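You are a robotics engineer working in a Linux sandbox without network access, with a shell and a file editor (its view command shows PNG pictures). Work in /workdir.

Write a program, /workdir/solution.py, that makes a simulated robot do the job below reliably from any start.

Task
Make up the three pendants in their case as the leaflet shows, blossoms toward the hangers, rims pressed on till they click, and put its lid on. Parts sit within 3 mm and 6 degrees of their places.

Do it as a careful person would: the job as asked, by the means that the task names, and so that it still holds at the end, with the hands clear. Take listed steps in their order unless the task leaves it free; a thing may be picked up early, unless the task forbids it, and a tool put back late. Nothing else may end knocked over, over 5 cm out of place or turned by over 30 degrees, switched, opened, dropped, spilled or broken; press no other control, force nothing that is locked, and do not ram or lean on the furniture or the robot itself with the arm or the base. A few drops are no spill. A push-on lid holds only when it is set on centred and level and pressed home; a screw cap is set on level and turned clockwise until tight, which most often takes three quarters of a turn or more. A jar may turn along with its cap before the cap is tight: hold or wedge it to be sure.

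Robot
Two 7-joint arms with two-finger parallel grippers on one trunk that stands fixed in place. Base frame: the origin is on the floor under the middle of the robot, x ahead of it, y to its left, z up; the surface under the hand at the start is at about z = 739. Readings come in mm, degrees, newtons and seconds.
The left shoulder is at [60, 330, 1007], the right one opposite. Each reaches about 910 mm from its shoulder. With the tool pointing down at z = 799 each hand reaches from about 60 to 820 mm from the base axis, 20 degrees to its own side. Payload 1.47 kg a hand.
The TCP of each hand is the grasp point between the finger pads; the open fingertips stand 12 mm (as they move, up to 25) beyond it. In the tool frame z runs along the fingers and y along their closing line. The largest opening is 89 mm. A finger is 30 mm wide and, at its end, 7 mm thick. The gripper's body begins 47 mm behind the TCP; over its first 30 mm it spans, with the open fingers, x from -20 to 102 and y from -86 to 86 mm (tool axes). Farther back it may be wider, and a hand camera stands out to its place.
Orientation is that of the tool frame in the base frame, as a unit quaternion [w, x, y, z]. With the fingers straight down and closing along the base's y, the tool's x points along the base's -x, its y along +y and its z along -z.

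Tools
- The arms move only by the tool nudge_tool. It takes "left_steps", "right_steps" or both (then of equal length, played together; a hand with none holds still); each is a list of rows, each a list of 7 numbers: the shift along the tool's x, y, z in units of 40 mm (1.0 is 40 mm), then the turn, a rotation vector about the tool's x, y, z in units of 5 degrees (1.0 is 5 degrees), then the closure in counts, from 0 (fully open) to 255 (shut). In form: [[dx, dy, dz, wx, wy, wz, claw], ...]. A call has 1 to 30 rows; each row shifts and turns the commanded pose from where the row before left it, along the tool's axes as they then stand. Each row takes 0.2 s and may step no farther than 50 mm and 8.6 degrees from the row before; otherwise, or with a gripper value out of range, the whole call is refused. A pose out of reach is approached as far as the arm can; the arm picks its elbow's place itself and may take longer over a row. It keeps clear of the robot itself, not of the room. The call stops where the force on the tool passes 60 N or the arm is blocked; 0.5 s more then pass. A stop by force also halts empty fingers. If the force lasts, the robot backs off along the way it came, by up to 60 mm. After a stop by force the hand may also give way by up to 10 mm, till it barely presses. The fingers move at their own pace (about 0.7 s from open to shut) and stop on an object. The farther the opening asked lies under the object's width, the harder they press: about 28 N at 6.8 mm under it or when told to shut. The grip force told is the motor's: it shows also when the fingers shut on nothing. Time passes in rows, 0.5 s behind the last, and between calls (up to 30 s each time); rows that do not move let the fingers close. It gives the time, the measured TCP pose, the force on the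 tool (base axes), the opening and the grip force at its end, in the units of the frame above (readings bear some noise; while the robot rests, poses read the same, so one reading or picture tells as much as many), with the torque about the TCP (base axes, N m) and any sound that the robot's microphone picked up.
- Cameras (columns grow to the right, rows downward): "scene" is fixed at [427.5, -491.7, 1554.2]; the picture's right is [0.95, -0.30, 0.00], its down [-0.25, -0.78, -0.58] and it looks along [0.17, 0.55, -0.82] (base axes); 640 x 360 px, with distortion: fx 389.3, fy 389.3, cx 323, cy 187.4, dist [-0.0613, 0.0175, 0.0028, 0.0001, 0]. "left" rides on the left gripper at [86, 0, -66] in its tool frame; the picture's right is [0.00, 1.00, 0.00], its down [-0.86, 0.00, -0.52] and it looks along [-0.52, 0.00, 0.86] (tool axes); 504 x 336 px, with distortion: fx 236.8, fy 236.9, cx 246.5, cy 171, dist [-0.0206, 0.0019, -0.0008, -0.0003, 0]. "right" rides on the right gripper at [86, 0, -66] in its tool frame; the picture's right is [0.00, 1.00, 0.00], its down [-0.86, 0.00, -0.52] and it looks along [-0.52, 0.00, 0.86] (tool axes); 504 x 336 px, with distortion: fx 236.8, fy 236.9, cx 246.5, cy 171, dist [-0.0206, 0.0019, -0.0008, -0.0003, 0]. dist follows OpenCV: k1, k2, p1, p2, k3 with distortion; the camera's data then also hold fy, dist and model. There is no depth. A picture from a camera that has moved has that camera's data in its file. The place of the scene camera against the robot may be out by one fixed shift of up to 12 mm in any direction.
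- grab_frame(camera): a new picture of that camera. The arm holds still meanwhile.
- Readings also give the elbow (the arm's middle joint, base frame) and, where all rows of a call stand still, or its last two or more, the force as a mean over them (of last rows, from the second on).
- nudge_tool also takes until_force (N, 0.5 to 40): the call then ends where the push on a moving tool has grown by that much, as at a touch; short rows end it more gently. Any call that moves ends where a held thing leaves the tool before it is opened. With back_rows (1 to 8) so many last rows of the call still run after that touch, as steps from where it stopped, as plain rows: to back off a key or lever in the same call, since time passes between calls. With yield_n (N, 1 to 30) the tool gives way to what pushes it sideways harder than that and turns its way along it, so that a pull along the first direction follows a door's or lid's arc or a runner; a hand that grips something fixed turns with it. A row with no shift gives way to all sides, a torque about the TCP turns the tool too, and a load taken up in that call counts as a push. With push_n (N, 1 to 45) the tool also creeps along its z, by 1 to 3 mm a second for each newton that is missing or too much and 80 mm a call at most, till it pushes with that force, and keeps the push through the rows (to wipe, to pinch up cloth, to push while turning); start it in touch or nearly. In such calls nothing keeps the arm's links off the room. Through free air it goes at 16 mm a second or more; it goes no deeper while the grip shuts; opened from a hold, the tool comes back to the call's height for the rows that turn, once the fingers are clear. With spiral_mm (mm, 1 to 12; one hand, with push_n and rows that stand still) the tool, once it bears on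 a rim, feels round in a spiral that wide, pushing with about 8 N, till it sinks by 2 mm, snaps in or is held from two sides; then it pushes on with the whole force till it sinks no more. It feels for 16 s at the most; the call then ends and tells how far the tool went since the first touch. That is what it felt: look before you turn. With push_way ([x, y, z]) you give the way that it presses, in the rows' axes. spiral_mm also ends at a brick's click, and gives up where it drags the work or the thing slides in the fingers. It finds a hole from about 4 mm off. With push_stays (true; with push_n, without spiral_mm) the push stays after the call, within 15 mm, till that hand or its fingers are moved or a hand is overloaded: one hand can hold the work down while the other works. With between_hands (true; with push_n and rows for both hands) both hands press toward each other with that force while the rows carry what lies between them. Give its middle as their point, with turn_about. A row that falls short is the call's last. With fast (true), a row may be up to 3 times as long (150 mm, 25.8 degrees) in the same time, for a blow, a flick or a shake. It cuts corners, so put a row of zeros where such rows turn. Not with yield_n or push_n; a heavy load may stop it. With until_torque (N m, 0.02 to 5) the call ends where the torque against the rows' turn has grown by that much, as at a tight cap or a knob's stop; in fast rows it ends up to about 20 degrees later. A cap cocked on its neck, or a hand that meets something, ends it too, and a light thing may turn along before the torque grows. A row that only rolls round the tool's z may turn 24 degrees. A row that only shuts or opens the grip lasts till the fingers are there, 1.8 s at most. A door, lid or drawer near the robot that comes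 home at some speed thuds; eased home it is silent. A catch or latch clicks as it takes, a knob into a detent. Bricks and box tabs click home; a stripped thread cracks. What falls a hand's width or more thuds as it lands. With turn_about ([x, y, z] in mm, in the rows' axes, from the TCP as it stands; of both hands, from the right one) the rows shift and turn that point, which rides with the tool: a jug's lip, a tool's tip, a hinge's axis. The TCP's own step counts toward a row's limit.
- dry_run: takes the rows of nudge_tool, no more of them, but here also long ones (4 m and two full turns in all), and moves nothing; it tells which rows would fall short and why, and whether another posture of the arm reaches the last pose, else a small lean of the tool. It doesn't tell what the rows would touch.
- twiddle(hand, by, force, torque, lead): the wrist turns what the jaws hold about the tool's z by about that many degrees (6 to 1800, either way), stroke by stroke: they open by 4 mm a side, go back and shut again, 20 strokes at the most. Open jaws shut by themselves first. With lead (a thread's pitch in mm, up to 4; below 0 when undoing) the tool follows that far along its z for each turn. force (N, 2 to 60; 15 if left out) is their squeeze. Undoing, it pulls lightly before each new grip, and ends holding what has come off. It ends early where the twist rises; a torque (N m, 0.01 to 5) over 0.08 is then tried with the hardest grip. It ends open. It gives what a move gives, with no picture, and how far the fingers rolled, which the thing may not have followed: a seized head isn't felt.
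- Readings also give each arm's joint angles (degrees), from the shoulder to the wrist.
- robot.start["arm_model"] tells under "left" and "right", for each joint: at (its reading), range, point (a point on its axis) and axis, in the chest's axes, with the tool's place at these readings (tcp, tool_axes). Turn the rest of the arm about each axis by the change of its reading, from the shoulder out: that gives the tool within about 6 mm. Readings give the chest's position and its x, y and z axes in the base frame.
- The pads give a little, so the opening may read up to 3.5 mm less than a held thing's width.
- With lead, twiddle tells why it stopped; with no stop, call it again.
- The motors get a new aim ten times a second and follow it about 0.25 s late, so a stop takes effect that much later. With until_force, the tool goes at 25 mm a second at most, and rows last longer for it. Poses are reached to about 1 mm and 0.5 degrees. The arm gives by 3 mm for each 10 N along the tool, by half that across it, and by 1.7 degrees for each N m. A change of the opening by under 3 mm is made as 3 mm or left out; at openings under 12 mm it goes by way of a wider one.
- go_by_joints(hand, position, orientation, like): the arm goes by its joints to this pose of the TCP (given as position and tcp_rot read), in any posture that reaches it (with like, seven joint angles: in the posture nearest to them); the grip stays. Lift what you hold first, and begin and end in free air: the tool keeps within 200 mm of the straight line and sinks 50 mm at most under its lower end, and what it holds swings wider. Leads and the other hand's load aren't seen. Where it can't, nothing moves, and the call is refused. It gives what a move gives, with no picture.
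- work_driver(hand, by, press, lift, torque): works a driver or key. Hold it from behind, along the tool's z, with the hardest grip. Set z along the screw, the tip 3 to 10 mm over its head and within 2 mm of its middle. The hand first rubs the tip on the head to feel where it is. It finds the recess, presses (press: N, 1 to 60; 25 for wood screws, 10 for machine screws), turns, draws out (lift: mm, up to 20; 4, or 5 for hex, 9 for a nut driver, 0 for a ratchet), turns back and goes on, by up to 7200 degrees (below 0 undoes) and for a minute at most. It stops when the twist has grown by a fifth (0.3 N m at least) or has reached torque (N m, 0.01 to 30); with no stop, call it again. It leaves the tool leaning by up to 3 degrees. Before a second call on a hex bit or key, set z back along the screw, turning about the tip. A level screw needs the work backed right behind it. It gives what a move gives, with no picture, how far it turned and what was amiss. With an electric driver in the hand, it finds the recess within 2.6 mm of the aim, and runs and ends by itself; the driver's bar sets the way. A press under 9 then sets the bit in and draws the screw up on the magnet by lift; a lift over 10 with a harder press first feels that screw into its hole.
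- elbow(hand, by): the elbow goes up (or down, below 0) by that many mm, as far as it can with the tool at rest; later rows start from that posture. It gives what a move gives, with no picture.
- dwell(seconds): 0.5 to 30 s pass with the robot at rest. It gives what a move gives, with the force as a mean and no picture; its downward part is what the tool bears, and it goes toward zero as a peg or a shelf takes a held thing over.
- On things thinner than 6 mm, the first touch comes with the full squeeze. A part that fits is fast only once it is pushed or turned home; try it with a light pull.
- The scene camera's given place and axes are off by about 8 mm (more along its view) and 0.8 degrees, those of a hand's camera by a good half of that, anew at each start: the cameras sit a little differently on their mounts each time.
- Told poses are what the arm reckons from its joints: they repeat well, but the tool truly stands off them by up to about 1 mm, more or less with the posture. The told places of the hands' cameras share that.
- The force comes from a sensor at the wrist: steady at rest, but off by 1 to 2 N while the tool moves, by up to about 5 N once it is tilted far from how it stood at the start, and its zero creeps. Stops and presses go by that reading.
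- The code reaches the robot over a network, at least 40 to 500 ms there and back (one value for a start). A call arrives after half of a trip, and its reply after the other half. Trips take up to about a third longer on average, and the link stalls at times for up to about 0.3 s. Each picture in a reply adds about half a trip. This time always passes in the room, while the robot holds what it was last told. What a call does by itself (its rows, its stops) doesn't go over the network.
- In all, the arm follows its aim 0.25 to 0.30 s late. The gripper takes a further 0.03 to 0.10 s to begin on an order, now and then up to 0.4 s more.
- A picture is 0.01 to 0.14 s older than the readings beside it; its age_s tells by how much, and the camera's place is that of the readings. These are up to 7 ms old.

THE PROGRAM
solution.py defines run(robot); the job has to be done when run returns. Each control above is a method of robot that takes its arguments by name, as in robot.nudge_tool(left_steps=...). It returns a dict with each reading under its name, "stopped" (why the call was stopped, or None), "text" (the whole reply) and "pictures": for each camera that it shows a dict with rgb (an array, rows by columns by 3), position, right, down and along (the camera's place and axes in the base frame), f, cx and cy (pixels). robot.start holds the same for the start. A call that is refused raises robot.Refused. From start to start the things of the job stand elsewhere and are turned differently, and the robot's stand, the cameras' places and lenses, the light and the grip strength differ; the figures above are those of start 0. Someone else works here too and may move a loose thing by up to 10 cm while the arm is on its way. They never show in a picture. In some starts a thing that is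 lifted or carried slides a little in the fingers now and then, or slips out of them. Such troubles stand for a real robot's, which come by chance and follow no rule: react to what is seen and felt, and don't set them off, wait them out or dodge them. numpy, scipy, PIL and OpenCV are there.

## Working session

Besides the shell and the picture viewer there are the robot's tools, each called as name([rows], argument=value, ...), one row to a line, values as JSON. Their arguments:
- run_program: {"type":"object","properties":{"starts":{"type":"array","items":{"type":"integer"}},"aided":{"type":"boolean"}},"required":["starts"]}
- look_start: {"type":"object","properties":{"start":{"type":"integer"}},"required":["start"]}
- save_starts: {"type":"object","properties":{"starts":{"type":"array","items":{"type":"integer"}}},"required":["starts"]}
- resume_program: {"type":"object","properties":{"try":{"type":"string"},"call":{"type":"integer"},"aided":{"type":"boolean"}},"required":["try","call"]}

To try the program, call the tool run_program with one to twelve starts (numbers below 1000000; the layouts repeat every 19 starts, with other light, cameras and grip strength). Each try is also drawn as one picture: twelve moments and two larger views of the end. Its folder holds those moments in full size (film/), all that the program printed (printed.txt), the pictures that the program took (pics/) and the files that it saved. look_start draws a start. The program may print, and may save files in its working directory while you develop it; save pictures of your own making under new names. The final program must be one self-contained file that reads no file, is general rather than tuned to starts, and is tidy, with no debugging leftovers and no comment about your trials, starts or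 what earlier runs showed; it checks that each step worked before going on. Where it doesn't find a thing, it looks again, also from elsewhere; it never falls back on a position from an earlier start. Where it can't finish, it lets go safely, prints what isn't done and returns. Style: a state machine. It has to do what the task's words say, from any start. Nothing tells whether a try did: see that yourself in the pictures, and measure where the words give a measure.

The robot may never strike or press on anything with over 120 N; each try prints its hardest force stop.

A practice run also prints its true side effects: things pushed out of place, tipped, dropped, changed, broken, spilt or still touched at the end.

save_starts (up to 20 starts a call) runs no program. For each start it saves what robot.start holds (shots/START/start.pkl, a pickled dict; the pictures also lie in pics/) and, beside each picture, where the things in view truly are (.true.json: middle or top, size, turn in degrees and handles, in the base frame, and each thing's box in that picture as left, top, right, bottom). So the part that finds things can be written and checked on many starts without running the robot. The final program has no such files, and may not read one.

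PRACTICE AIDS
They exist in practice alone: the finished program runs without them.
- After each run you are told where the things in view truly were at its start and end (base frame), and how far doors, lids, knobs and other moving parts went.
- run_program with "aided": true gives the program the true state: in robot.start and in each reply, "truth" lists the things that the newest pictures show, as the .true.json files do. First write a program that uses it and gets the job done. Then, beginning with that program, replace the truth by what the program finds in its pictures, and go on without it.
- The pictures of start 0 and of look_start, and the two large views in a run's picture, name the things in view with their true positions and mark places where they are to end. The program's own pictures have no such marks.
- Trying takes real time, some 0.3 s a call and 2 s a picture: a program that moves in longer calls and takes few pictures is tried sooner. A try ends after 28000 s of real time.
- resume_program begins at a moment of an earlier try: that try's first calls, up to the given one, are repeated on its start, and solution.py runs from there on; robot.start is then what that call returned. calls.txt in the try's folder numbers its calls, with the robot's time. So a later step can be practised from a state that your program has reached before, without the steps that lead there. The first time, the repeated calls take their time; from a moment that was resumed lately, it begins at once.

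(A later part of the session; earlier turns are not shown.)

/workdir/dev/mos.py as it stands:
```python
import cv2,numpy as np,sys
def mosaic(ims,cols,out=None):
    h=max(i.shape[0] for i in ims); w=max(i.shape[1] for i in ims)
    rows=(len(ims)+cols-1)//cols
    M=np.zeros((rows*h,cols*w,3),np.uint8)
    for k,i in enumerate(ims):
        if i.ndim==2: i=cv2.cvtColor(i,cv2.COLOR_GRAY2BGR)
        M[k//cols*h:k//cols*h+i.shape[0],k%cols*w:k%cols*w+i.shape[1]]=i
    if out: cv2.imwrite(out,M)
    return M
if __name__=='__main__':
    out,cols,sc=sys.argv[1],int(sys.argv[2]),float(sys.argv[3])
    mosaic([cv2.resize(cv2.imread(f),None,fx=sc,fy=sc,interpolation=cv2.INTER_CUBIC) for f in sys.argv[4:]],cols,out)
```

View /workdir/view/a.png

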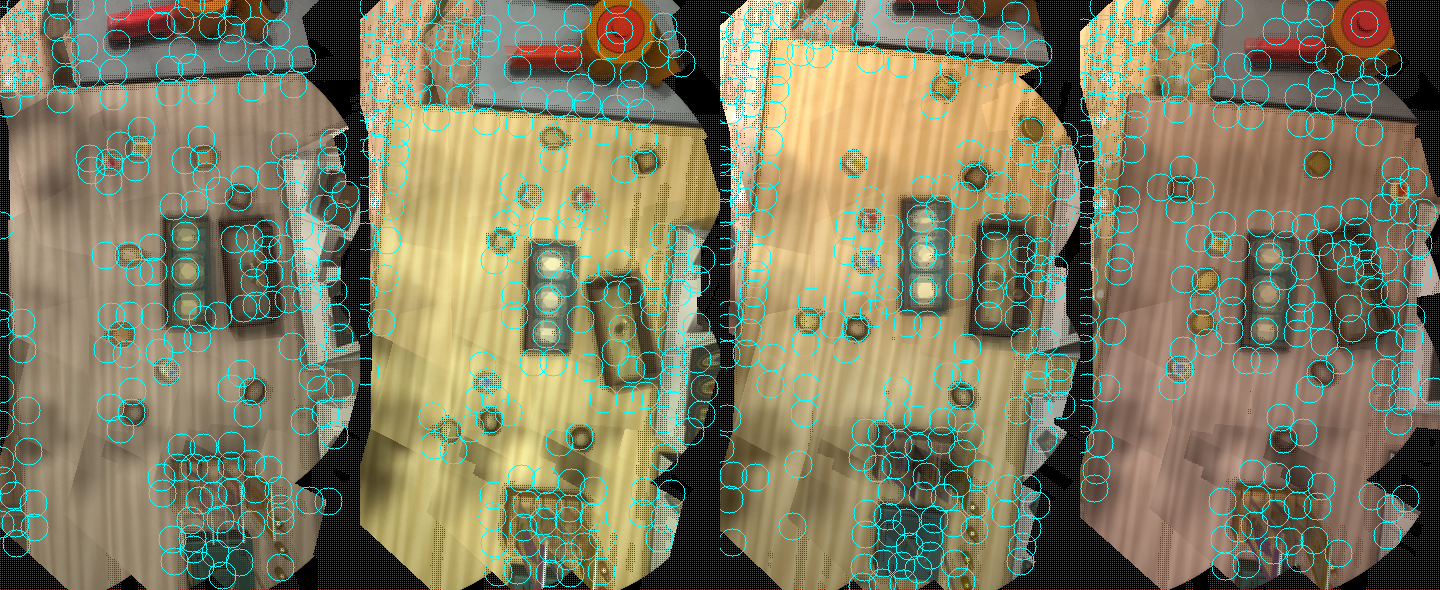

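```bash
cd /workdir; ls dev runs; cat dev/p1.py
```

```text
dev:
base.py
cal0.pkl
cal1.pkl
e1.py
e2.py
e3.py
e4.py
f1.py
f2.py
f3.py
f4.py
f5.py
f6.py
f7.py
mos.py
p1.py
q_case0.pkl
q_glass.pkl
q_rim.pkl
q_setting.pkl
t1.py
tab.py
v0.py
v1.py

runs:
002_start1
003_start0
004_start0
005_start0
006_start0
006_start14
006_start4
006_start5
"""Make up three pendants in their case and put the lid on.

The hand cameras survey the table and are calibrated on the case. Then, in the
leaflet's order, each part is looked at, picked, measured in the fingers,
lowered into its place by feel and checked; rims and lid are pressed home.
Lengths are in mm, angles in degrees, forces in N, poses in the base frame.
"""
import enum
from dataclasses import dataclass, field
from functools import cached_property

import cv2
import numpy as np
from scipy.optimize import linear_sum_assignment
from scipy.spatial.transform import Rotation


# ------------------------------------------------------------------ geometry

def rotation(x=0.0, y=0.0, z=0.0):
    """The rotation matrix of a rotation vector."""
    return cv2.Rodrigues(np.radians([x, y, z]).astype(float))[0]


def rotation_vector(matrix):
    return Rotation.from_matrix(matrix).as_rotvec(degrees=True)


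def wrap(angle, period=360.0):
    return (angle + period / 2) % period - period / 2


def length(vector):
    return np.linalg.norm(vector, axis=-1)


def grid(xs, ys):
    """All pairs (x, y), in an array of len(ys) x len(xs) x 2."""
    return np.stack(np.meshgrid(xs, ys), -1).astype(float)


def at_height(xy, z):
    xy = np.asarray(xy, float)
    return np.concatenate([xy, np.broadcast_to(z, xy.shape[:-1])[..., None]], -1)


class Pose:
    """A position p and an orientation R."""

    def __init__(self, p=(0, 0, 0), R=np.eye(3)):
        self.p, self.R = np.array(p, float), R

    @staticmethod
    def level(p, yaw):
        return Pose(p, rotation(z=yaw))

    @staticmethod
    def tool(p, yaw, pitch=0.0):
        """Fingers down. At yaw 0 the camera is on the robot's side, and a
        negative pitch swings the fingers away from it."""
        return Pose(p, rotation(z=yaw) @ rotation(y=pitch) @ np.diag([-1.0, 1.0, -1.0]))

    def __matmul__(self, other):
        return Pose(self.p + self.R @ other.p, self.R @ other.R)

    def __call__(self, points):
        return np.asarray(points, float) @ self.R.T + self.p

    @property
    def inverse(self):
        return Pose(-self.R.T @ self.p, self.R.T)

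    @property
    def yaw(self):
        return np.degrees(np.arctan2(-self.R[0, 1], self.R[1, 1]))

    @property
    def tilt(self):
        return np.degrees(np.arccos(min(1.0, abs(self.R[2, 2]))))

    def moved(self, shift):
        return Pose(self.p + shift, self.R)

    def raised(self, dz):
        return self.moved([0, 0, dz])

    def at_z(self, z):
        return self.raised(z - self.p[2])

    def turned(self, angle):
        """Turned about its own z axis."""
        return Pose(self.p, self.R @ rotation(z=angle))


@dataclass(frozen=True)
class Outline:
    """An ellipse or, with a corner radius, a rounded rectangle; a, b are half sizes."""
    a: float
    b: float
    corner: float = None

    def grown(self, d):
        return Outline(self.a + d, self.b + d, self.corner and max(self.corner + d, 0.5))

    def sample(self, spacing=1.5):
        """Points along the outline and their outward normals."""
        a, b, r = self.a, self.b, self.corner

        def steps(span):
            n = max(1, round(span / spacing))
            return (np.arange(n) + 0.5) / n
        if r is None:
            t = steps((a + b) * np.pi / 4) * np.pi / 2
            points = np.c_[a * np.cos(t), b * np.sin(t)]
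            normals = np.c_[b * np.cos(t), a * np.sin(t)]
        else:
            u, v, t = steps(a - r), steps(b - r), steps(r * np.pi / 2) * np.pi / 2
            arc = np.c_[np.cos(t), np.sin(t)]
            points = np.r_[np.c_[a + 0 * v, v * (b - r)], arc * r + [a - r, b - r],
                           np.c_[u * (a - r), b + 0 * u]]
            normals = np.r_[np.c_[1 + 0 * v, 0 * v], arc, np.c_[0 * u, 1 + 0 * u]]
        mirrors = [(1, 1), (-1, 1), (-1, -1), (1, -1)]
        normals = normals / length(normals)[:, None]
        return np.vstack([points * m for m in mirrors]), np.vstack([normals * m for m in mirrors])

    def distance(self, xy):
        """About how far points lie outside the outline (below 0: inside)."""
        if self.corner is None:
            return length(xy) * (1 - 1 / np.maximum(length(xy / [self.a, self.b]), 1e-6))
        q = np.abs(xy) - [self.a - self.corner, self.b - self.corner]
        return length(np.maximum(q, 0)) + np.minimum(q.max(-1), 0) - self.corner

    def width(self, angle):
        """The width between two pads that close along this direction."""
        way = np.array([np.cos(np.radians(angle)), np.sin(np.radians(angle))])
        return 2 * (self.sample(0.5)[0] @ way).max()

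    def prism(self, bottom, top):
        points = self.sample(4.0)[0]
        return np.r_[at_height(points, bottom), at_height(points, top)]


# ---------------------------------------------------------- the things' shapes
# Proportions of the kit. Its actual size is measured on the case. A thing's
# origin is the middle of its underside; +y is the way to hanger and blossom.

SHAPES = {"oval": Outline(15.2, 20.85), "round": Outline(17.85, 17.85),
          "square": Outline(16.1, 16.1, 5.0)}
SYMMETRY = {"oval": 180, "round": 0, "square": 90}
POCKETS = {"oval": (-67.0, -5.72), "round": (0.0, -5.72), "square": (67.0, -5.72)}
MAT_BORDER = 6.58
PLINTH, PLINTH_TOP = Outline(109.8, 45.65, 3.0), 14.5
FELT, FELT_TOP = Outline(102.1, 37.9, 3.0), 21.1
LID, LID_TOP, LID_WALL = Outline(108.76, 44.5, 1.5), 28.2, 5.4
KNOB, KNOB_BOTTOM, KNOB_TOP = Outline(8.45, 8.45), 37.0, 46.2
EYE, EYE_HOLE, EYE_OFFSET, EYE_TOP = Outline(5.56, 5.56), Outline(2.9, 2.9), 6.85, 2.6
BORDER = {"setting": 2.0, "glass": 0.08, "rim": 4.1}
WALL_TOP = {"setting": 8.1, "glass": 7.6, "rim": 8.3}
DOME_RISE = 3.8
SETTING_FLOOR = 3.5
BLOSSOM = (0.0, 5.4, 9.0)
LEAVES = ((-5.0, -6.1, -20), (5.4, -6.3, 22), (-3.0, -11.5, -15), (3.4, -11.9, 15))

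NEAR, FAR, ALL = 1, -1, 0


def edge_row(outline, z, side, spacing=1.5, centre=(0, 0), keep=None, brighter=0):
    """Samples of an edge, as rows of point, outward normal, side and polarity.

    side tells where the edge shows: on the side NEAR the camera, the FAR one or ALL round.
    brighter is 1 if the outside is the brighter side, -1 if the inside is, 0 if unknown.
    """
    points, normals = outline.sample(spacing)
    if keep:
        chosen = keep(points, normals)
        points, normals = points[chosen], normals[chosen]
    ones = np.ones(len(points))
    return np.c_[points + centre, z * ones, normals, 0 * ones, side * ones, brighter * ones]


def straight(points, normals):
    return np.abs(normals).max(1) > 0.999


def clear_of_fence(shape):
    """Selects the stretches of a pocket's outline on which no fence stands."""
    def keep(points, normals):
        angle = np.degrees(np.arctan2(points[:, 1] / shape.b, np.abs(points[:, 0]) / shape.a))
        return (np.abs(angle) < 27) | ((angle > 70) & (angle < 80))
    return keep


def case_edges():
    rows = [edge_row(shape.grown(MAT_BORDER), FELT_TOP, ALL, 2.0, POCKETS[name],
                     clear_of_fence(shape), brighter=-1) for name, shape in SHAPES.items()]
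    return np.vstack(rows + [edge_row(FELT, FELT_TOP - 0.4, FAR, 4.0, keep=straight),
                             edge_row(PLINTH, PLINTH_TOP, FAR, 4.0, keep=straight)])


def lid_edges(on_table=True):
    inner = LID.grown(-LID_WALL)
    rows = [edge_row(LID, 0.0, NEAR, 3.0, keep=straight),
            edge_row(LID.grown(-0.2), LID_TOP, FAR, 3.0, keep=straight),
            edge_row(inner, LID_TOP - 0.2, NEAR, 3.0, keep=straight),
            edge_row(KNOB, KNOB_TOP - 0.2, FAR), edge_row(KNOB, KNOB_BOTTOM, NEAR)]
    if on_table:
        rows.append(edge_row(inner.grown(0.15), 0.0, FAR, 3.0, keep=straight))
    return np.vstack(rows)


def eye_edges(shape):
    centre = (0, shape.b + BORDER["setting"] + EYE_OFFSET)

    def free(points, normals):
        return normals[:, 1] > -0.6
    return np.vstack([edge_row(EYE, 0.1, NEAR, 1.0, centre, free),
                      edge_row(EYE, EYE_TOP, FAR, 1.0, centre, free),
                      edge_row(EYE_HOLE, EYE_TOP - 0.6, ALL, 1.0, centre)])


def part_edges(kind, shape, seated=False):
    """The edges of a part, without a setting's eye; seated: without the hidden foot."""
    outer, top = shape.grown(BORDER[kind]), WALL_TOP[kind]
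    foot = [] if seated else [edge_row(outer, 0.1, NEAR)]
    if kind == "glass":
        return np.vstack(foot + [edge_row(outer, top, ALL)])
    if kind == "setting":
        return np.vstack(foot + [edge_row(outer.grown(-0.15), top + 0.3, FAR),
                                 edge_row(outer.grown(-0.9), top - 1.0, ALL),
                                 edge_row(outer.grown(-0.9), 3.2, FAR)])
    return np.vstack(foot + [edge_row(outer.grown(-0.2), top - 0.15, FAR),
                             edge_row(outer.grown(-5.23), top + 0.15, NEAR),
                             edge_row(outer.grown(-4.4), 4.16, FAR)])


def scaled(edges, scale):
    return edges * np.r_[scale, scale, scale, np.ones(5)]


def fingertip(opening):
    """How far the fingertips stand beyond the TCP at this opening."""
    return np.interp(opening, [0, 19, 33, 40, 47, 54, 68, 89],
                     [24.4, 25.0, 24.3, 23.8, 23.1, 21.9, 18.8, 11.8])


def finger_boxes(opening):
    """The corners of boxes that enclose the two fingers, in the tool frame."""
    y, z = opening / 2, fingertip(opening)
    spans = [(16, y - 0.3, y + 7.5, z - 45, z + 0.5), (16, y, y + 14, z - 50, z - 16),
             (14, y, y + 40, z - 62, z - 42)]
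    return [np.array([[a, sign * b, c] for a in (-x, x) for b in (y0, y1) for c in (z0, z1)])
            for x, y0, y1, z0, z1 in spans for sign in (1, -1)]


# -------------------------------------------------------------------- vision

def lookup(image, uv, method=cv2.INTER_LINEAR):
    uv = uv.astype(np.float32)
    return cv2.remap(image, uv[..., 0], uv[..., 1], method)


def blur(image, sigma):
    return cv2.GaussianBlur(image, (0, 0), sigma)


def gradients(image):
    smooth = blur(image, 0.5)
    return cv2.Scharr(smooth, -1, 1, 0) / 32, cv2.Scharr(smooth, -1, 0, 1) / 32


def edge_field(image, valid):
    """Sharp edges as (cos, sin) of twice their direction, and their strength (0 to 1)."""
    gx, gy = (g - blur(g, 2.5) for g in gradients(image))
    xx, yy, xy = (blur(product.sum(2), 0.7) for product in (gx * gx, gy * gy, gx * gy))
    total = xx + yy + 6 * np.median((xx + yy)[valid]) + 0.5
    return np.dstack([xx - yy, 2 * xy, xx + yy]) / total[..., None]


class View:
    """A hand camera's picture.

    tool is the TCP's pose at that moment. mount is the camera's shift and turn from its
    told place; all views of a camera share this array, and the calibration fills it in.
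    """

    def __init__(self, picture, tool, opening, mount):
        self.picture, self.tool, self.opening, self.mount = picture, tool, opening, mount
        self.told = self.told_pose(picture)
        self.rgb = np.asarray(picture["rgb"], np.float32)

    @staticmethod
    def told_pose(picture):
        u, _, v = np.linalg.svd(np.array([picture[k] for k in ("right", "down", "along")], float).T)
        return Pose(picture["position"], u @ v)

    @property
    def camera(self):
        return self.told @ Pose(self.mount[:3], rotation(*self.mount[3:]))

    @cached_property
    def gradient(self):
        return gradients(self.rgb)

    @cached_property
    def brightness(self):
        return blur(self.rgb.mean(2), 2.5) + 15

    @cached_property
    def edges(self):
        return edge_field(self.rgb, self.free() > 0)

    def project(self, points):
        lens, local = self.picture, self.camera.inverse(points)
        depth = np.maximum(local[..., 2], 1.0)
        x, y = local[..., 0] / depth, local[..., 1] / depth
        k1, k2, p1, p2, k3 = lens.get("dist", (0,) * 5)
        r = np.minimum(x * x + y * y, 4.0)
        gain = 1 + r * (k1 + r * (k2 + r * k3))
        u = x * gain + 2 * p1 * x * y + p2 * (r + 2 * np.minimum(x * x, 4.0))
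        v = y * gain + 2 * p2 * x * y + p1 * (r + 2 * np.minimum(y * y, 4.0))
        return np.stack([lens["cx"] + lens["f"] * u, lens["cy"] + lens.get("fy", lens["f"]) * v], -1)

    def free(self, hidden_by=(), margin=2):
        """A mask of the pixels that neither the fingers nor the given convex bodies cover."""
        covered = np.zeros(self.rgb.shape[:2], np.uint8)
        for body in [self.tool(box) for box in finger_boxes(self.opening)] + list(hidden_by):
            corners = np.clip(self.project(body), -3000, 3000).round().astype(np.int32)
            cv2.fillConvexPoly(covered, cv2.convexHull(corners), 1)
        covered[[0, 1, -2, -1]] = covered[:, [0, 1, -2, -1]] = 1
        return 1.0 - cv2.dilate(covered, np.ones((2 * margin + 1,) * 2, np.uint8)).astype(np.float32)

    def visible(self, edges, pose, free):
        """The edge samples in sight: rows, points, pixels, pixel normals, d pixel / d point."""
        points, normals = pose(edges[:, :3]), edges[:, 3:6] @ pose.R.T
        to_camera = self.camera.p - points
        facing = (to_camera * normals).sum(1) / length(to_camera)
        uv = self.project(points)
        seen = (edges[:, 6] == ALL) | (edges[:, 6] * facing > 0.03)
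        seen &= lookup(free, uv[None], cv2.INTER_NEAREST)[0] > 0
        points, normals, uv = points[seen], normals[seen], uv[seen]
        slope = (self.project(points[:, None] + 0.1 * np.eye(3)) - uv[:, None]) / 0.1
        along = np.einsum("nk,nkj->nj", np.cross(pose.R[:, 2], normals), slope)
        across = along[:, ::-1] * [-1, 1] / (length(along)[:, None] + 1e-9)
        across *= np.sign(np.einsum("nk,nkj,nj->n", normals, slope, across))[:, None]
        return edges[seen], points, uv, across, slope

    def edge_offsets(self, uv, across, brighter, reach):
        """How far along each normal the picture's edge lies (pixels), and a weight for it."""
        steps = np.arange(-2 * reach - 1, 2 * reach + 1.01, 0.5)
        line = uv[:, None] + steps[:, None] * across[:, None]
        rise = sum(lookup(g, line, cv2.INTER_CUBIC) * across[:, k, None, None]
                   for k, g in enumerate(self.gradient))
        strength = np.sqrt((rise ** 2).mean(2)) * (brighter[:, None] * rise.sum(2) >= 0)
        weight = strength / (strength + 0.08 * lookup(self.brightness, uv[:, None]) + 1e-6)
        before, here, after = strength[:, :-2], strength[:, 1:-1], strength[:, 2:]
        weight, steps = weight[:, 1:-1] * ((here > before) & (here >= after)), steps[1:-1]
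        best = np.arange(len(uv)), (weight * np.exp(-0.5 * (steps / reach) ** 2)).argmax(1)
        bend = np.minimum(before[best] - 2 * here[best] + after[best], -1e-6)
        return steps[best[1]] + np.clip((before - after)[best] / bend, -1, 1) / 4, weight[best]

    def plan(self, points, steepest=58.0):
        """The picture laid out on a grid of points, and how far each point can be trusted."""
        uv, ray = self.project(points), points - self.camera.p
        upright = -ray[..., 2] / length(ray)
        trust = lookup(self.free(margin=7), uv, cv2.INTER_NEAREST)
        trust *= np.clip((upright - np.cos(np.radians(steepest))) * 5, 0, 1)
        uv = np.clip(uv, 0, np.array(self.rgb.shape[1::-1]) - 1)
        return lookup(self.rgb, uv), trust.astype(np.float32)


def agreement(edges, pose, views, shifts=np.zeros((1, 2)), masks=None):
    """How well the pictures' edges follow the model (up to 1), for each level shift of it."""
    total, count = np.zeros(len(shifts)), 0.1 * len(edges)
    for view, free in zip(views, masks or [view.free() for view in views]):
        _, _, uv, across, slope = view.visible(edges, pose, free)
        if len(uv):
            found = lookup(view.edges, uv + np.einsum("sk,nkj->snj", shifts, slope[:, :2]))
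            x, y = across.T
            total += found[..., 0] @ (x * x - y * y) + found[..., 1] @ (2 * x * y)
            count += len(uv)
    return total / count


def search(edges, pose, views, radius, step, turns=(0,), hidden_by=()):
    """The best agreement, with its pose, among shifts and turns of a pose."""
    line = np.arange(-radius, radius + step / 2, step)
    shifts, masks = grid(line, line).reshape(-1, 2), [view.free(hidden_by) for view in views]
    scores = np.array([agreement(edges, pose.turned(t), views, shifts, masks) for t in turns])
    i, j = np.unravel_index(scores.argmax(), scores.shape)
    return scores[i, j], pose.turned(turns[i]).moved(at_height(shifts[j], 0))


def fit(edges, pose, views, slack, reaches=(2, 1.5, 1, 1), hidden_by=(), calibrate=False):
    """Fit a model to the pictures' edges.

    slack tells how far the pose may be out: level shift, height, tilt, yaw. With calibrate,
    the model's scale and the camera's mount are fitted too. Gives pose, agreement and scale.
    """
    shift, height, tilt, yaw = slack
    spread = np.array([shift, shift, height, tilt, tilt, yaw, 0.05, 5, 5, 8, 0.6, 0.6, 0.6])
    used = np.flatnonzero(spread[:13 if calibrate else 6])
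    total, scale = np.zeros(13), 1.0
    for reach in reaches:
        rows, offsets, weights = [], [], []
        for view in views:
            seen, points, uv, across, slope = view.visible(scaled(edges, scale), pose,
                                                           view.free(hidden_by))
            if not len(uv):
                continue
            g, camera = np.einsum("nkj,nj->nk", slope, across), view.camera
            rows.append(np.c_[g, np.radians(np.cross(points - pose.p, g)),
                              ((points - pose.p) * g).sum(1), -g @ camera.R,
                              -np.radians(np.cross(points - camera.p, g)) @ camera.R][:, used])
            offset, weight = view.edge_offsets(uv, across, seen[:, 7], reach)
            offsets.append(offset)
            weights.append(weight)
        if not rows:
            return pose, 0.0, scale
        J, offset, weight = np.vstack(rows), np.concatenate(offsets), np.concatenate(weights)
        step = np.zeros(13)
        for tolerance in np.array([1.0, 0.6, 0.4, 0.3, 0.3]) * reach:
            w = 4 * weight ** 2 / (1 + ((offset - J @ step[used]) / tolerance) ** 2) / reach ** 2
            step[used] = np.linalg.solve(J.T @ (J * w[:, None]) + np.diag(spread[used] ** -2.0),
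                                         J.T @ (w * offset) - total[used] / spread[used] ** 2)
        total += step
        pose, scale = Pose(pose.p + step[:3], rotation(*step[3:6]) @ pose.R), scale * (1 + step[6])
        views[0].mount += step[7:]
    masks = [view.free(hidden_by) for view in views]
    return pose, agreement(scaled(edges, scale), pose, views, masks=masks)[0], scale


def read_picture(shape, pose, scale, views):
    """Read a glass's flower: how well it shows (up to 1) and the turn that aligns the pose with it."""
    line = np.arange(-21, 21.1, 0.5)
    xy = grid(line, line)
    radius = length(xy) / np.maximum(length(xy) - shape.distance(xy), 1.0)
    dome = at_height(xy, WALL_TOP["glass"] + DOME_RISE * np.clip(1 - radius ** 2, 0, 1))
    leaf, bloom, seen = (np.zeros(radius.shape, np.float32) for _ in range(3))
    for view in views:
        uv = view.project(pose(dome * scale))
        free = lookup(view.free(), uv, cv2.INTER_NEAREST) * (radius < 0.88)
        border = (free > 0) & (radius > 0.7)
        if border.sum() > 100:
            tint = np.log(lookup(view.rgb, uv) + 8)
            tint -= tint.mean(2, keepdims=True)
            tint -= np.median(tint[border], 0)
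            green = np.minimum(tint[..., 1] - tint[..., 0], tint[..., 1] - tint[..., 2])
            leaf += free * np.clip(green / 0.25, 0, 1)
            bloom += free * np.clip(length(tint) / 0.2 - 0.7, 0, 1) * (green < 0)
            seen += free
    leaf, bloom = leaf / np.maximum(seen, 1), bloom / np.maximum(seen, 1)
    disc = xy[length(xy - BLOSSOM[:2]) < BLOSSOM[2]]
    blade = xy[length(xy / [4.2, 1.5]) < 1]
    blades = np.vstack([at_height(blade * (1 if y > -9 else 0.65), 0) @ rotation(z=lean).T[:, :2] + (x, y)
                        for x, y, lean in LEAVES])
    turns = np.arange(0, 360, 0.5)
    spin = np.array([rotation(z=t)[:2, :2] for t in turns])

    def cover(image, spots):
        return lookup(image, (np.einsum("tij,nj->tni", spin, spots) - line[0]) * 2).mean(1)
    leaves, blossom = cover(leaf, blades), cover(bloom, disc)
    best = (leaves + blossom).argmax()
    return min(2 * leaves[best], 1.0) * min(1.5 * blossom[best], 1.0), turns[best]


def read_eye(shape, pose, scale, views, period):
    """Find a setting's eye: how well it shows and the turn that aligns the pose with it."""
    edges, masks = scaled(eye_edges(shape), scale), [view.free() for view in views]
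    shifts = grid([-0.7, 0, 0.7], [-0.7, 0, 0.7]).reshape(-1, 2)
    turns = np.arange(0, 360, period or 3)
    scores = [agreement(edges, pose.turned(t), views, shifts, masks).max() for t in turns]
    return max(scores), turns[np.argmax(scores)]


class TableMap:
    """Pictures laid out on the table's plane, one cell to the millimetre."""
    XS, YS = np.arange(220.0, 940.0), np.arange(-620.0, 560.0)

    def __init__(self, views, z):
        self.views, self.z = views, z

    def cells(self, height, step=1):
        return at_height(grid(self.XS[::step], self.YS[::step]), self.z + height)

    def peaks(self, score, step, least, apart):
        """The places where a map of scores peaks, best first."""
        size = int(apart / step) | 1
        rows, columns = np.nonzero((score == cv2.dilate(score, np.ones((size, size)))) & (score > least))
        order = np.argsort(-score[rows, columns])
        return [(r, c, np.array([self.XS[c * step], self.YS[r * step], self.z]))
                for r, c in zip(rows[order], columns[order])]

    def rings(self, height=6.0):
        """The places around which the edges run in a ring of a part's size."""
        xy = grid(np.arange(-27, 28), np.arange(-27, 28))
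        band = (length(xy) > 14) & (length(xy) < 24.5)
        angle = 2 * np.arctan2(xy[..., 1], xy[..., 0])
        kernels = [(f(angle) * band / band.sum()).astype(np.float32) for f in (np.cos, np.sin)]
        total, weight = 0.0, 0.3
        for view in self.views:
            image, trust = view.plan(self.cells(height))
            if trust.any():
                edges = edge_field(image, trust > 0) * trust[..., None]
                total = total + sum(cv2.filter2D(edges[..., k], -1, kernels[k]) for k in (0, 1))
                weight = weight + cv2.blur(trust, (41, 41))
        return [place for _, _, place in self.peaks(blur(total / weight, 1.5), 1, 0.04, 41)]

    def frames(self, feature, pattern, height, span):
        """Poses at which a large pattern best matches a feature of the pictures' colours."""
        step = 4
        total, weight = 0.0, 1e-3
        for view in self.views:
            image, trust = view.plan(self.cells(height, step), 62.0)
            if trust.any():
                value = feature(np.log(image + 10))
                total, weight = total + (value - np.median(value[trust > 0])) * trust, weight + trust
        image = (total / weight).astype(np.float32)
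        xy = at_height(grid(np.arange(-34, 35), np.arange(-34, 35)) * step, 0)
        yaws = np.arange(0, span, 5)
        scores = []
        for yaw in yaws:
            kernel = pattern((xy @ rotation(z=yaw))[..., :2]).astype(np.float32)
            kernel /= np.where(kernel > 0, kernel[kernel > 0].sum(), -kernel[kernel < 0].sum())
            scores.append(cv2.filter2D(image, -1, kernel, borderType=cv2.BORDER_CONSTANT))
        scores = np.array(scores)
        return [Pose.level(place, yaws[scores[:, r, c].argmax()])
                for r, c, place in self.peaks(scores.max(0), step, 0.03, 100)[:4]]

    def cases(self):
        """Where green felt with three gaps shows."""
        def pattern(xy):
            gaps = np.min([SHAPES[n].distance(xy - POCKETS[n]) for n in SHAPES], 0) < MAT_BORDER
            return np.where((FELT.distance(xy) < 0) & ~gaps, 1, -1) * (FELT.distance(xy) < 16)
        return self.frames(lambda c: c[..., 1] - c[..., 0] + 0.3 * (c[..., 2] - c[..., 1]),
                           pattern, FELT_TOP, 360)

    def lids(self):
        """Where a dark, not green frame of the lid's size shows."""
        def pattern(xy):
            out = np.abs(LID.distance(xy) + LID_WALL / 2)
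            return 1.0 * (out < 5) - 1.0 * ((out > 16) & (out < 28))
        return self.frames(lambda c: 0.5 * c[..., 0] - 1.5 * c[..., 1], pattern, LID_TOP / 2, 180)

    def clutter(self, step=4):
        """The cells where all views see sharp edges or which none sees: anything but bare table."""
        cells, least = self.cells(0.0, step), np.inf
        for view in self.views:
            busy = lookup(cv2.dilate(blur(view.edges[..., 2], 2.0), np.ones((7, 7))), view.project(cells))
            least = np.minimum(least, np.where(view.plan(cells, 62.0)[1] > 0, busy, np.inf))
        return cells[least > 0.4][:, :2]
```

```bash
cd /workdir; cat dev/base.py; cat dev/t1.py; cat dev/e4.py
```

```text
import numpy as np, pickle, os, time
from scipy.spatial.transform import Rotation as Rot
import cv2

def qmat(q):
    return Rot.from_quat([q[1], q[2], q[3], q[0]]).as_matrix()
DOWN = np.diag([-1., 1., -1.])
def rz(a): return Rot.from_euler('z', a, degrees=True).as_matrix()
def ry(a): return Rot.from_euler('y', a, degrees=True).as_matrix()
def down(yaw, pitch=0): return rz(yaw) @ ry(pitch) @ DOWN

class Arm:
    def __init__(s, robot, hand, st):
        s.r, s.h, s.st = robot, hand, st
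        s.claw = 0
        s.cp, s.cR = s.p, s.R
    @property
    def p(s): return np.array(s.st['last'][s.h + '_position'], float)
    @property
    def R(s): return qmat(s.st['last'][s.h + '_tcp_rot'])
    def rows(s, p, R, step=45., turn=8., claw=None):
        claw = s.claw if claw is None else claw
        p0, R0 = s.cp, s.cR
        rv = Rot.from_matrix(R0.T @ R).as_rotvec(degrees=True)
        n = max(1, int(np.ceil(max(np.linalg.norm(p - p0) / step, np.linalg.norm(rv) / turn))))
        out = []
        Rk = R0
        dR = Rot.from_rotvec(rv / n, degrees=True).as_matrix()
        for k in range(n):
            out.append([*map(float, Rk.T @ (p - p0) / n / 40), *map(float, rv / n / 5), claw])
            Rk = Rk @ dR
        return out
    def send(s, rows, **kw):
        while rows:
            t = time.time()
            o = s.r.nudge_tool(**{s.h + '_steps': rows[:30]}, **kw)
            s.st['last'] = o
            for w in rows[:30]:
                s.cp = s.cp + s.cR @ np.array(w[:3]) * 40
                s.cR = s.cR @ Rot.from_rotvec(np.array(w[3:6]) * 5, degrees=True).as_matrix()
            if o['stopped'] or np.linalg.norm(s.cp - s.p) > 15:
                s.cp, s.cR = s.p, s.R
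                break
            rows = rows[30:]
        return o
    def go(s, p, R, step=45., turn=8., claw=None, **kw):
        if claw is not None: s.claw = claw
        p = np.array(p, float)
        o = s.send(s.rows(p, R, step, turn) + [[0, 0, 0, 0, 0, 0, s.claw]] * 2, **kw)
        print(s.h, 'go', np.round(p, 1), 'err', np.round(s.p - p, 2), np.round(Rot.from_matrix(s.R @ R.T).as_rotvec(degrees=True), 2), o['stopped'], o['clock'], list(o.get('pictures', {})))
        return o
    @property
    def sg(s): return 1 if s.h == 'left' else -1
    def az(s, p): return np.degrees(np.arctan2(p[1] - 330 * s.sg, p[0] - 60))
    def clip(s, p, r=685):
        p = np.array(p, float); d = p[:2] - [60, 330 * s.sg]; n = np.linalg.norm(d)
        if n > r: p[:2] -= d * (1 - r / n)
        return p
    def show(s, t):
        o = s.st['last']; h = s.h
        print(t, o[h + '_position'], o[h + '_wrist_force'], o[h + '_torque'], o[h + '_grip_width'], o[h + '_grip_force'], str(o['stopped'])[:40], {k: v for k, v in o.items() if 'sound' in k or 'heard' in k})
    def grip(s, w):
        s.claw = int(np.clip(round((88.8 - w) / 0.349), 0, 255))
        s.send([[0, 0, 0, 0, 0, 0, s.claw]] * 2); s.show('grip')
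    def touch(s, d=30, f=3):
        s.send([[0, 0, 1 / 40, 0, 0, 0, s.claw]] * d, until_force=f); s.show('touch')
def tip(w): return np.interp(w, [0, 19, 33, 40, 47, 54, 68, 88.8], [24.6, 25, 24.3, 23.8, 23.1, 21.9, 18.8, 11.8])

LOG = open('log.txt', 'w')
def print(*a):
    LOG.write(' '.join(str(x) for x in a) + '\n'); LOG.flush()
SHOTS = []
def shot(arm, tag):
    o = arm.r.grab_frame(camera=arm.h)
    d = dict(o['pictures'][arm.h]); d.update(tag=tag, hand=arm.h, p=arm.p, R=arm.R, width=arm.st['last'][arm.h + '_grip_width'], q=arm.st['last'][arm.h + '_joint angles'], truth=o.get('truth'))
    SHOTS.append(d)
import pickle,sys,time
from p1 import *
from mos import mosaic
def tr(s,n):
    for t in s['truth']:
        if t['name']==n: return t
def load(st): return pickle.load(open(f'../runs/006_start{st}/shots.pkl','rb'))
Q=pickle.load(open('cal1.pkl','rb'))
def mk(s,m): 
    v=View(s,Pose(s['p'],s['R']),s['width'],m); return v
def truths(S):
    T={}
    for s in S:
        for t in s['truth']: T.setdefault(t['name'],t)
    return T
if __name__=='__main__':
  ims=[]
  for st in (0,4,5,14):
    S=[s for s in load(st) if s['tag']=='survey']; T=truths(S)
    M={h:np.zeros(6) for h in ('left','right')}
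    V=[mk(s,M[s['hand']]) for s in S]
    t0=time.time(); m=TableMap(V,740.)
    print(st,'case',[(np.round(p.p[:2]),round(p.yaw)) for p in m.cases()],T['pendant case']['centre'],T['pendant case']['yaw'])
    for h in M: M[h][:]=[Q[st,h]['c%d'%i] for i in range(6)]
    m=TableMap(V,Q[st,'left']['z'])
    print('  lid',[(np.round(p.p[:2]),round(p.yaw)) for p in m.lids()],T['glazed case lid']['centre'],T['glazed case lid']['yaw'],time.time()-t0)
    R=m.rings(); o=[]
    for n,t in T.items():
        if any(k in n for k in ('setting','glass','rim')):
            c=np.array(t['centre'][:2])-(rotation(z=t['yaw'])@[0,6.2,0])[:2]*('setting' in n)
            d=[length(r[:2]-c) for r in R]; o.append((int(np.argmin(d)),round(float(min(d)),1)))
    print('  rings',len(R),o,time.time()-t0)
    tot,w=0,1e-3
    for v in V:
        i,k=v.plan(m.cells(0,2)); tot=tot+i*k[...,None]; w=w+k[...,None]
    im=(tot/w).astype(np.uint8)[...,::-1].copy()
    for c in m.clutter(): cv2.circle(im,(int(c[0]-220)//2,int(c[1]+620)//2),0,(0,0,255))
    for r in R: cv2.circle(im,(int(r[0]-220)//2,int(r[1]+620)//2),14,(255,255,0))
    ims.append(im[::-1])
  mosaic(ims,4,'../view/a.png')
def run(robot):
    st = {'last': robot.start}
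    L, R = Arm(robot, 'left', st), Arm(robot, 'right', st)
    T = {t['name']: t for t in robot.start['truth']}
    def park(A): A.go([330, 400 * A.sg, 980], down(35 * A.sg), claw=255)
    def see():
        for t in SHOTS[-1]['truth']: T[t['name']] = t
    park(L); park(R)
    for A in (L, R):
        for x, y in ((345, 300), (505, 300), (665, 300), (665, 100), (505, 100), (345, 100)):
            A.go([x, y * A.sg, 910], down((15 if y > 200 else 0) * A.sg)); shot(A, 'survey'); see()
        park(A)
    Z = T['pendant case']['foot_top_z'][0]
    C = np.array(T['pendant case']['centre'])
    for A in (L, R):
        az = A.az(C)
        for u, dx, dy, h, pitch in ((25, -30, 0, 150, 0), (25, -40, 50, 90, 0), (25, -40, -50, 90, 0), (25, 10, 0, 85, -25), (25, 40, 0, 100, 0), (70, 20, 0, 90, 0), (115, 20, 0, 90, 0), (160, 20, 0, 90, 0), (160, 30, 0, 90, -20), (100, 30, 0, 130, 20)):
            yaw = az + A.sg * u
            A.go(A.clip(np.r_[C[:2], Z + h] + rz(yaw) @ [dx, dy, 0], 670), down(yaw, pitch)); shot(A, 'cal'); print(st['last'][A.h + '_joint angles'])
        for n, t in T.items():
            if not any(k in n for k in ('setting', 'glass', 'rim', 'lid')): continue
            c = np.array(t['centre'])
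            if (c[1] > 0) != (A.sg > 0) and 'lid' not in n: continue
            az = A.az(c); h = 95 if 'lid' in n else 65
            A.go(np.r_[A.p[:2], Z + 125], A.cR)
            for k, u in enumerate((25, 110) if c[0] < 720 and c[1] > -330 else (20, 50)):
                yaw = az + A.sg * u
                p = A.clip(np.r_[c[:2], Z + h] + rz(yaw) @ [15, 0, 0], 690)
                if k == 0: A.go(np.r_[p[:2], Z + 125], down(yaw), claw=100)
                if c[1] < -330: p[2] = Z + 90
                elif np.hypot(*(p[:2] - T['glazed case lid']['centre'][:2])) < 50: p[2] = Z + 95
                A.go(p, down(yaw)); shot(A, n); print(st['last'][A.h + '_joint angles'])
        A.go(np.r_[A.p[:2], Z + 150], A.cR)
        park(A)
    pickle.dump(SHOTS, open('shots.pkl', 'wb'))
```

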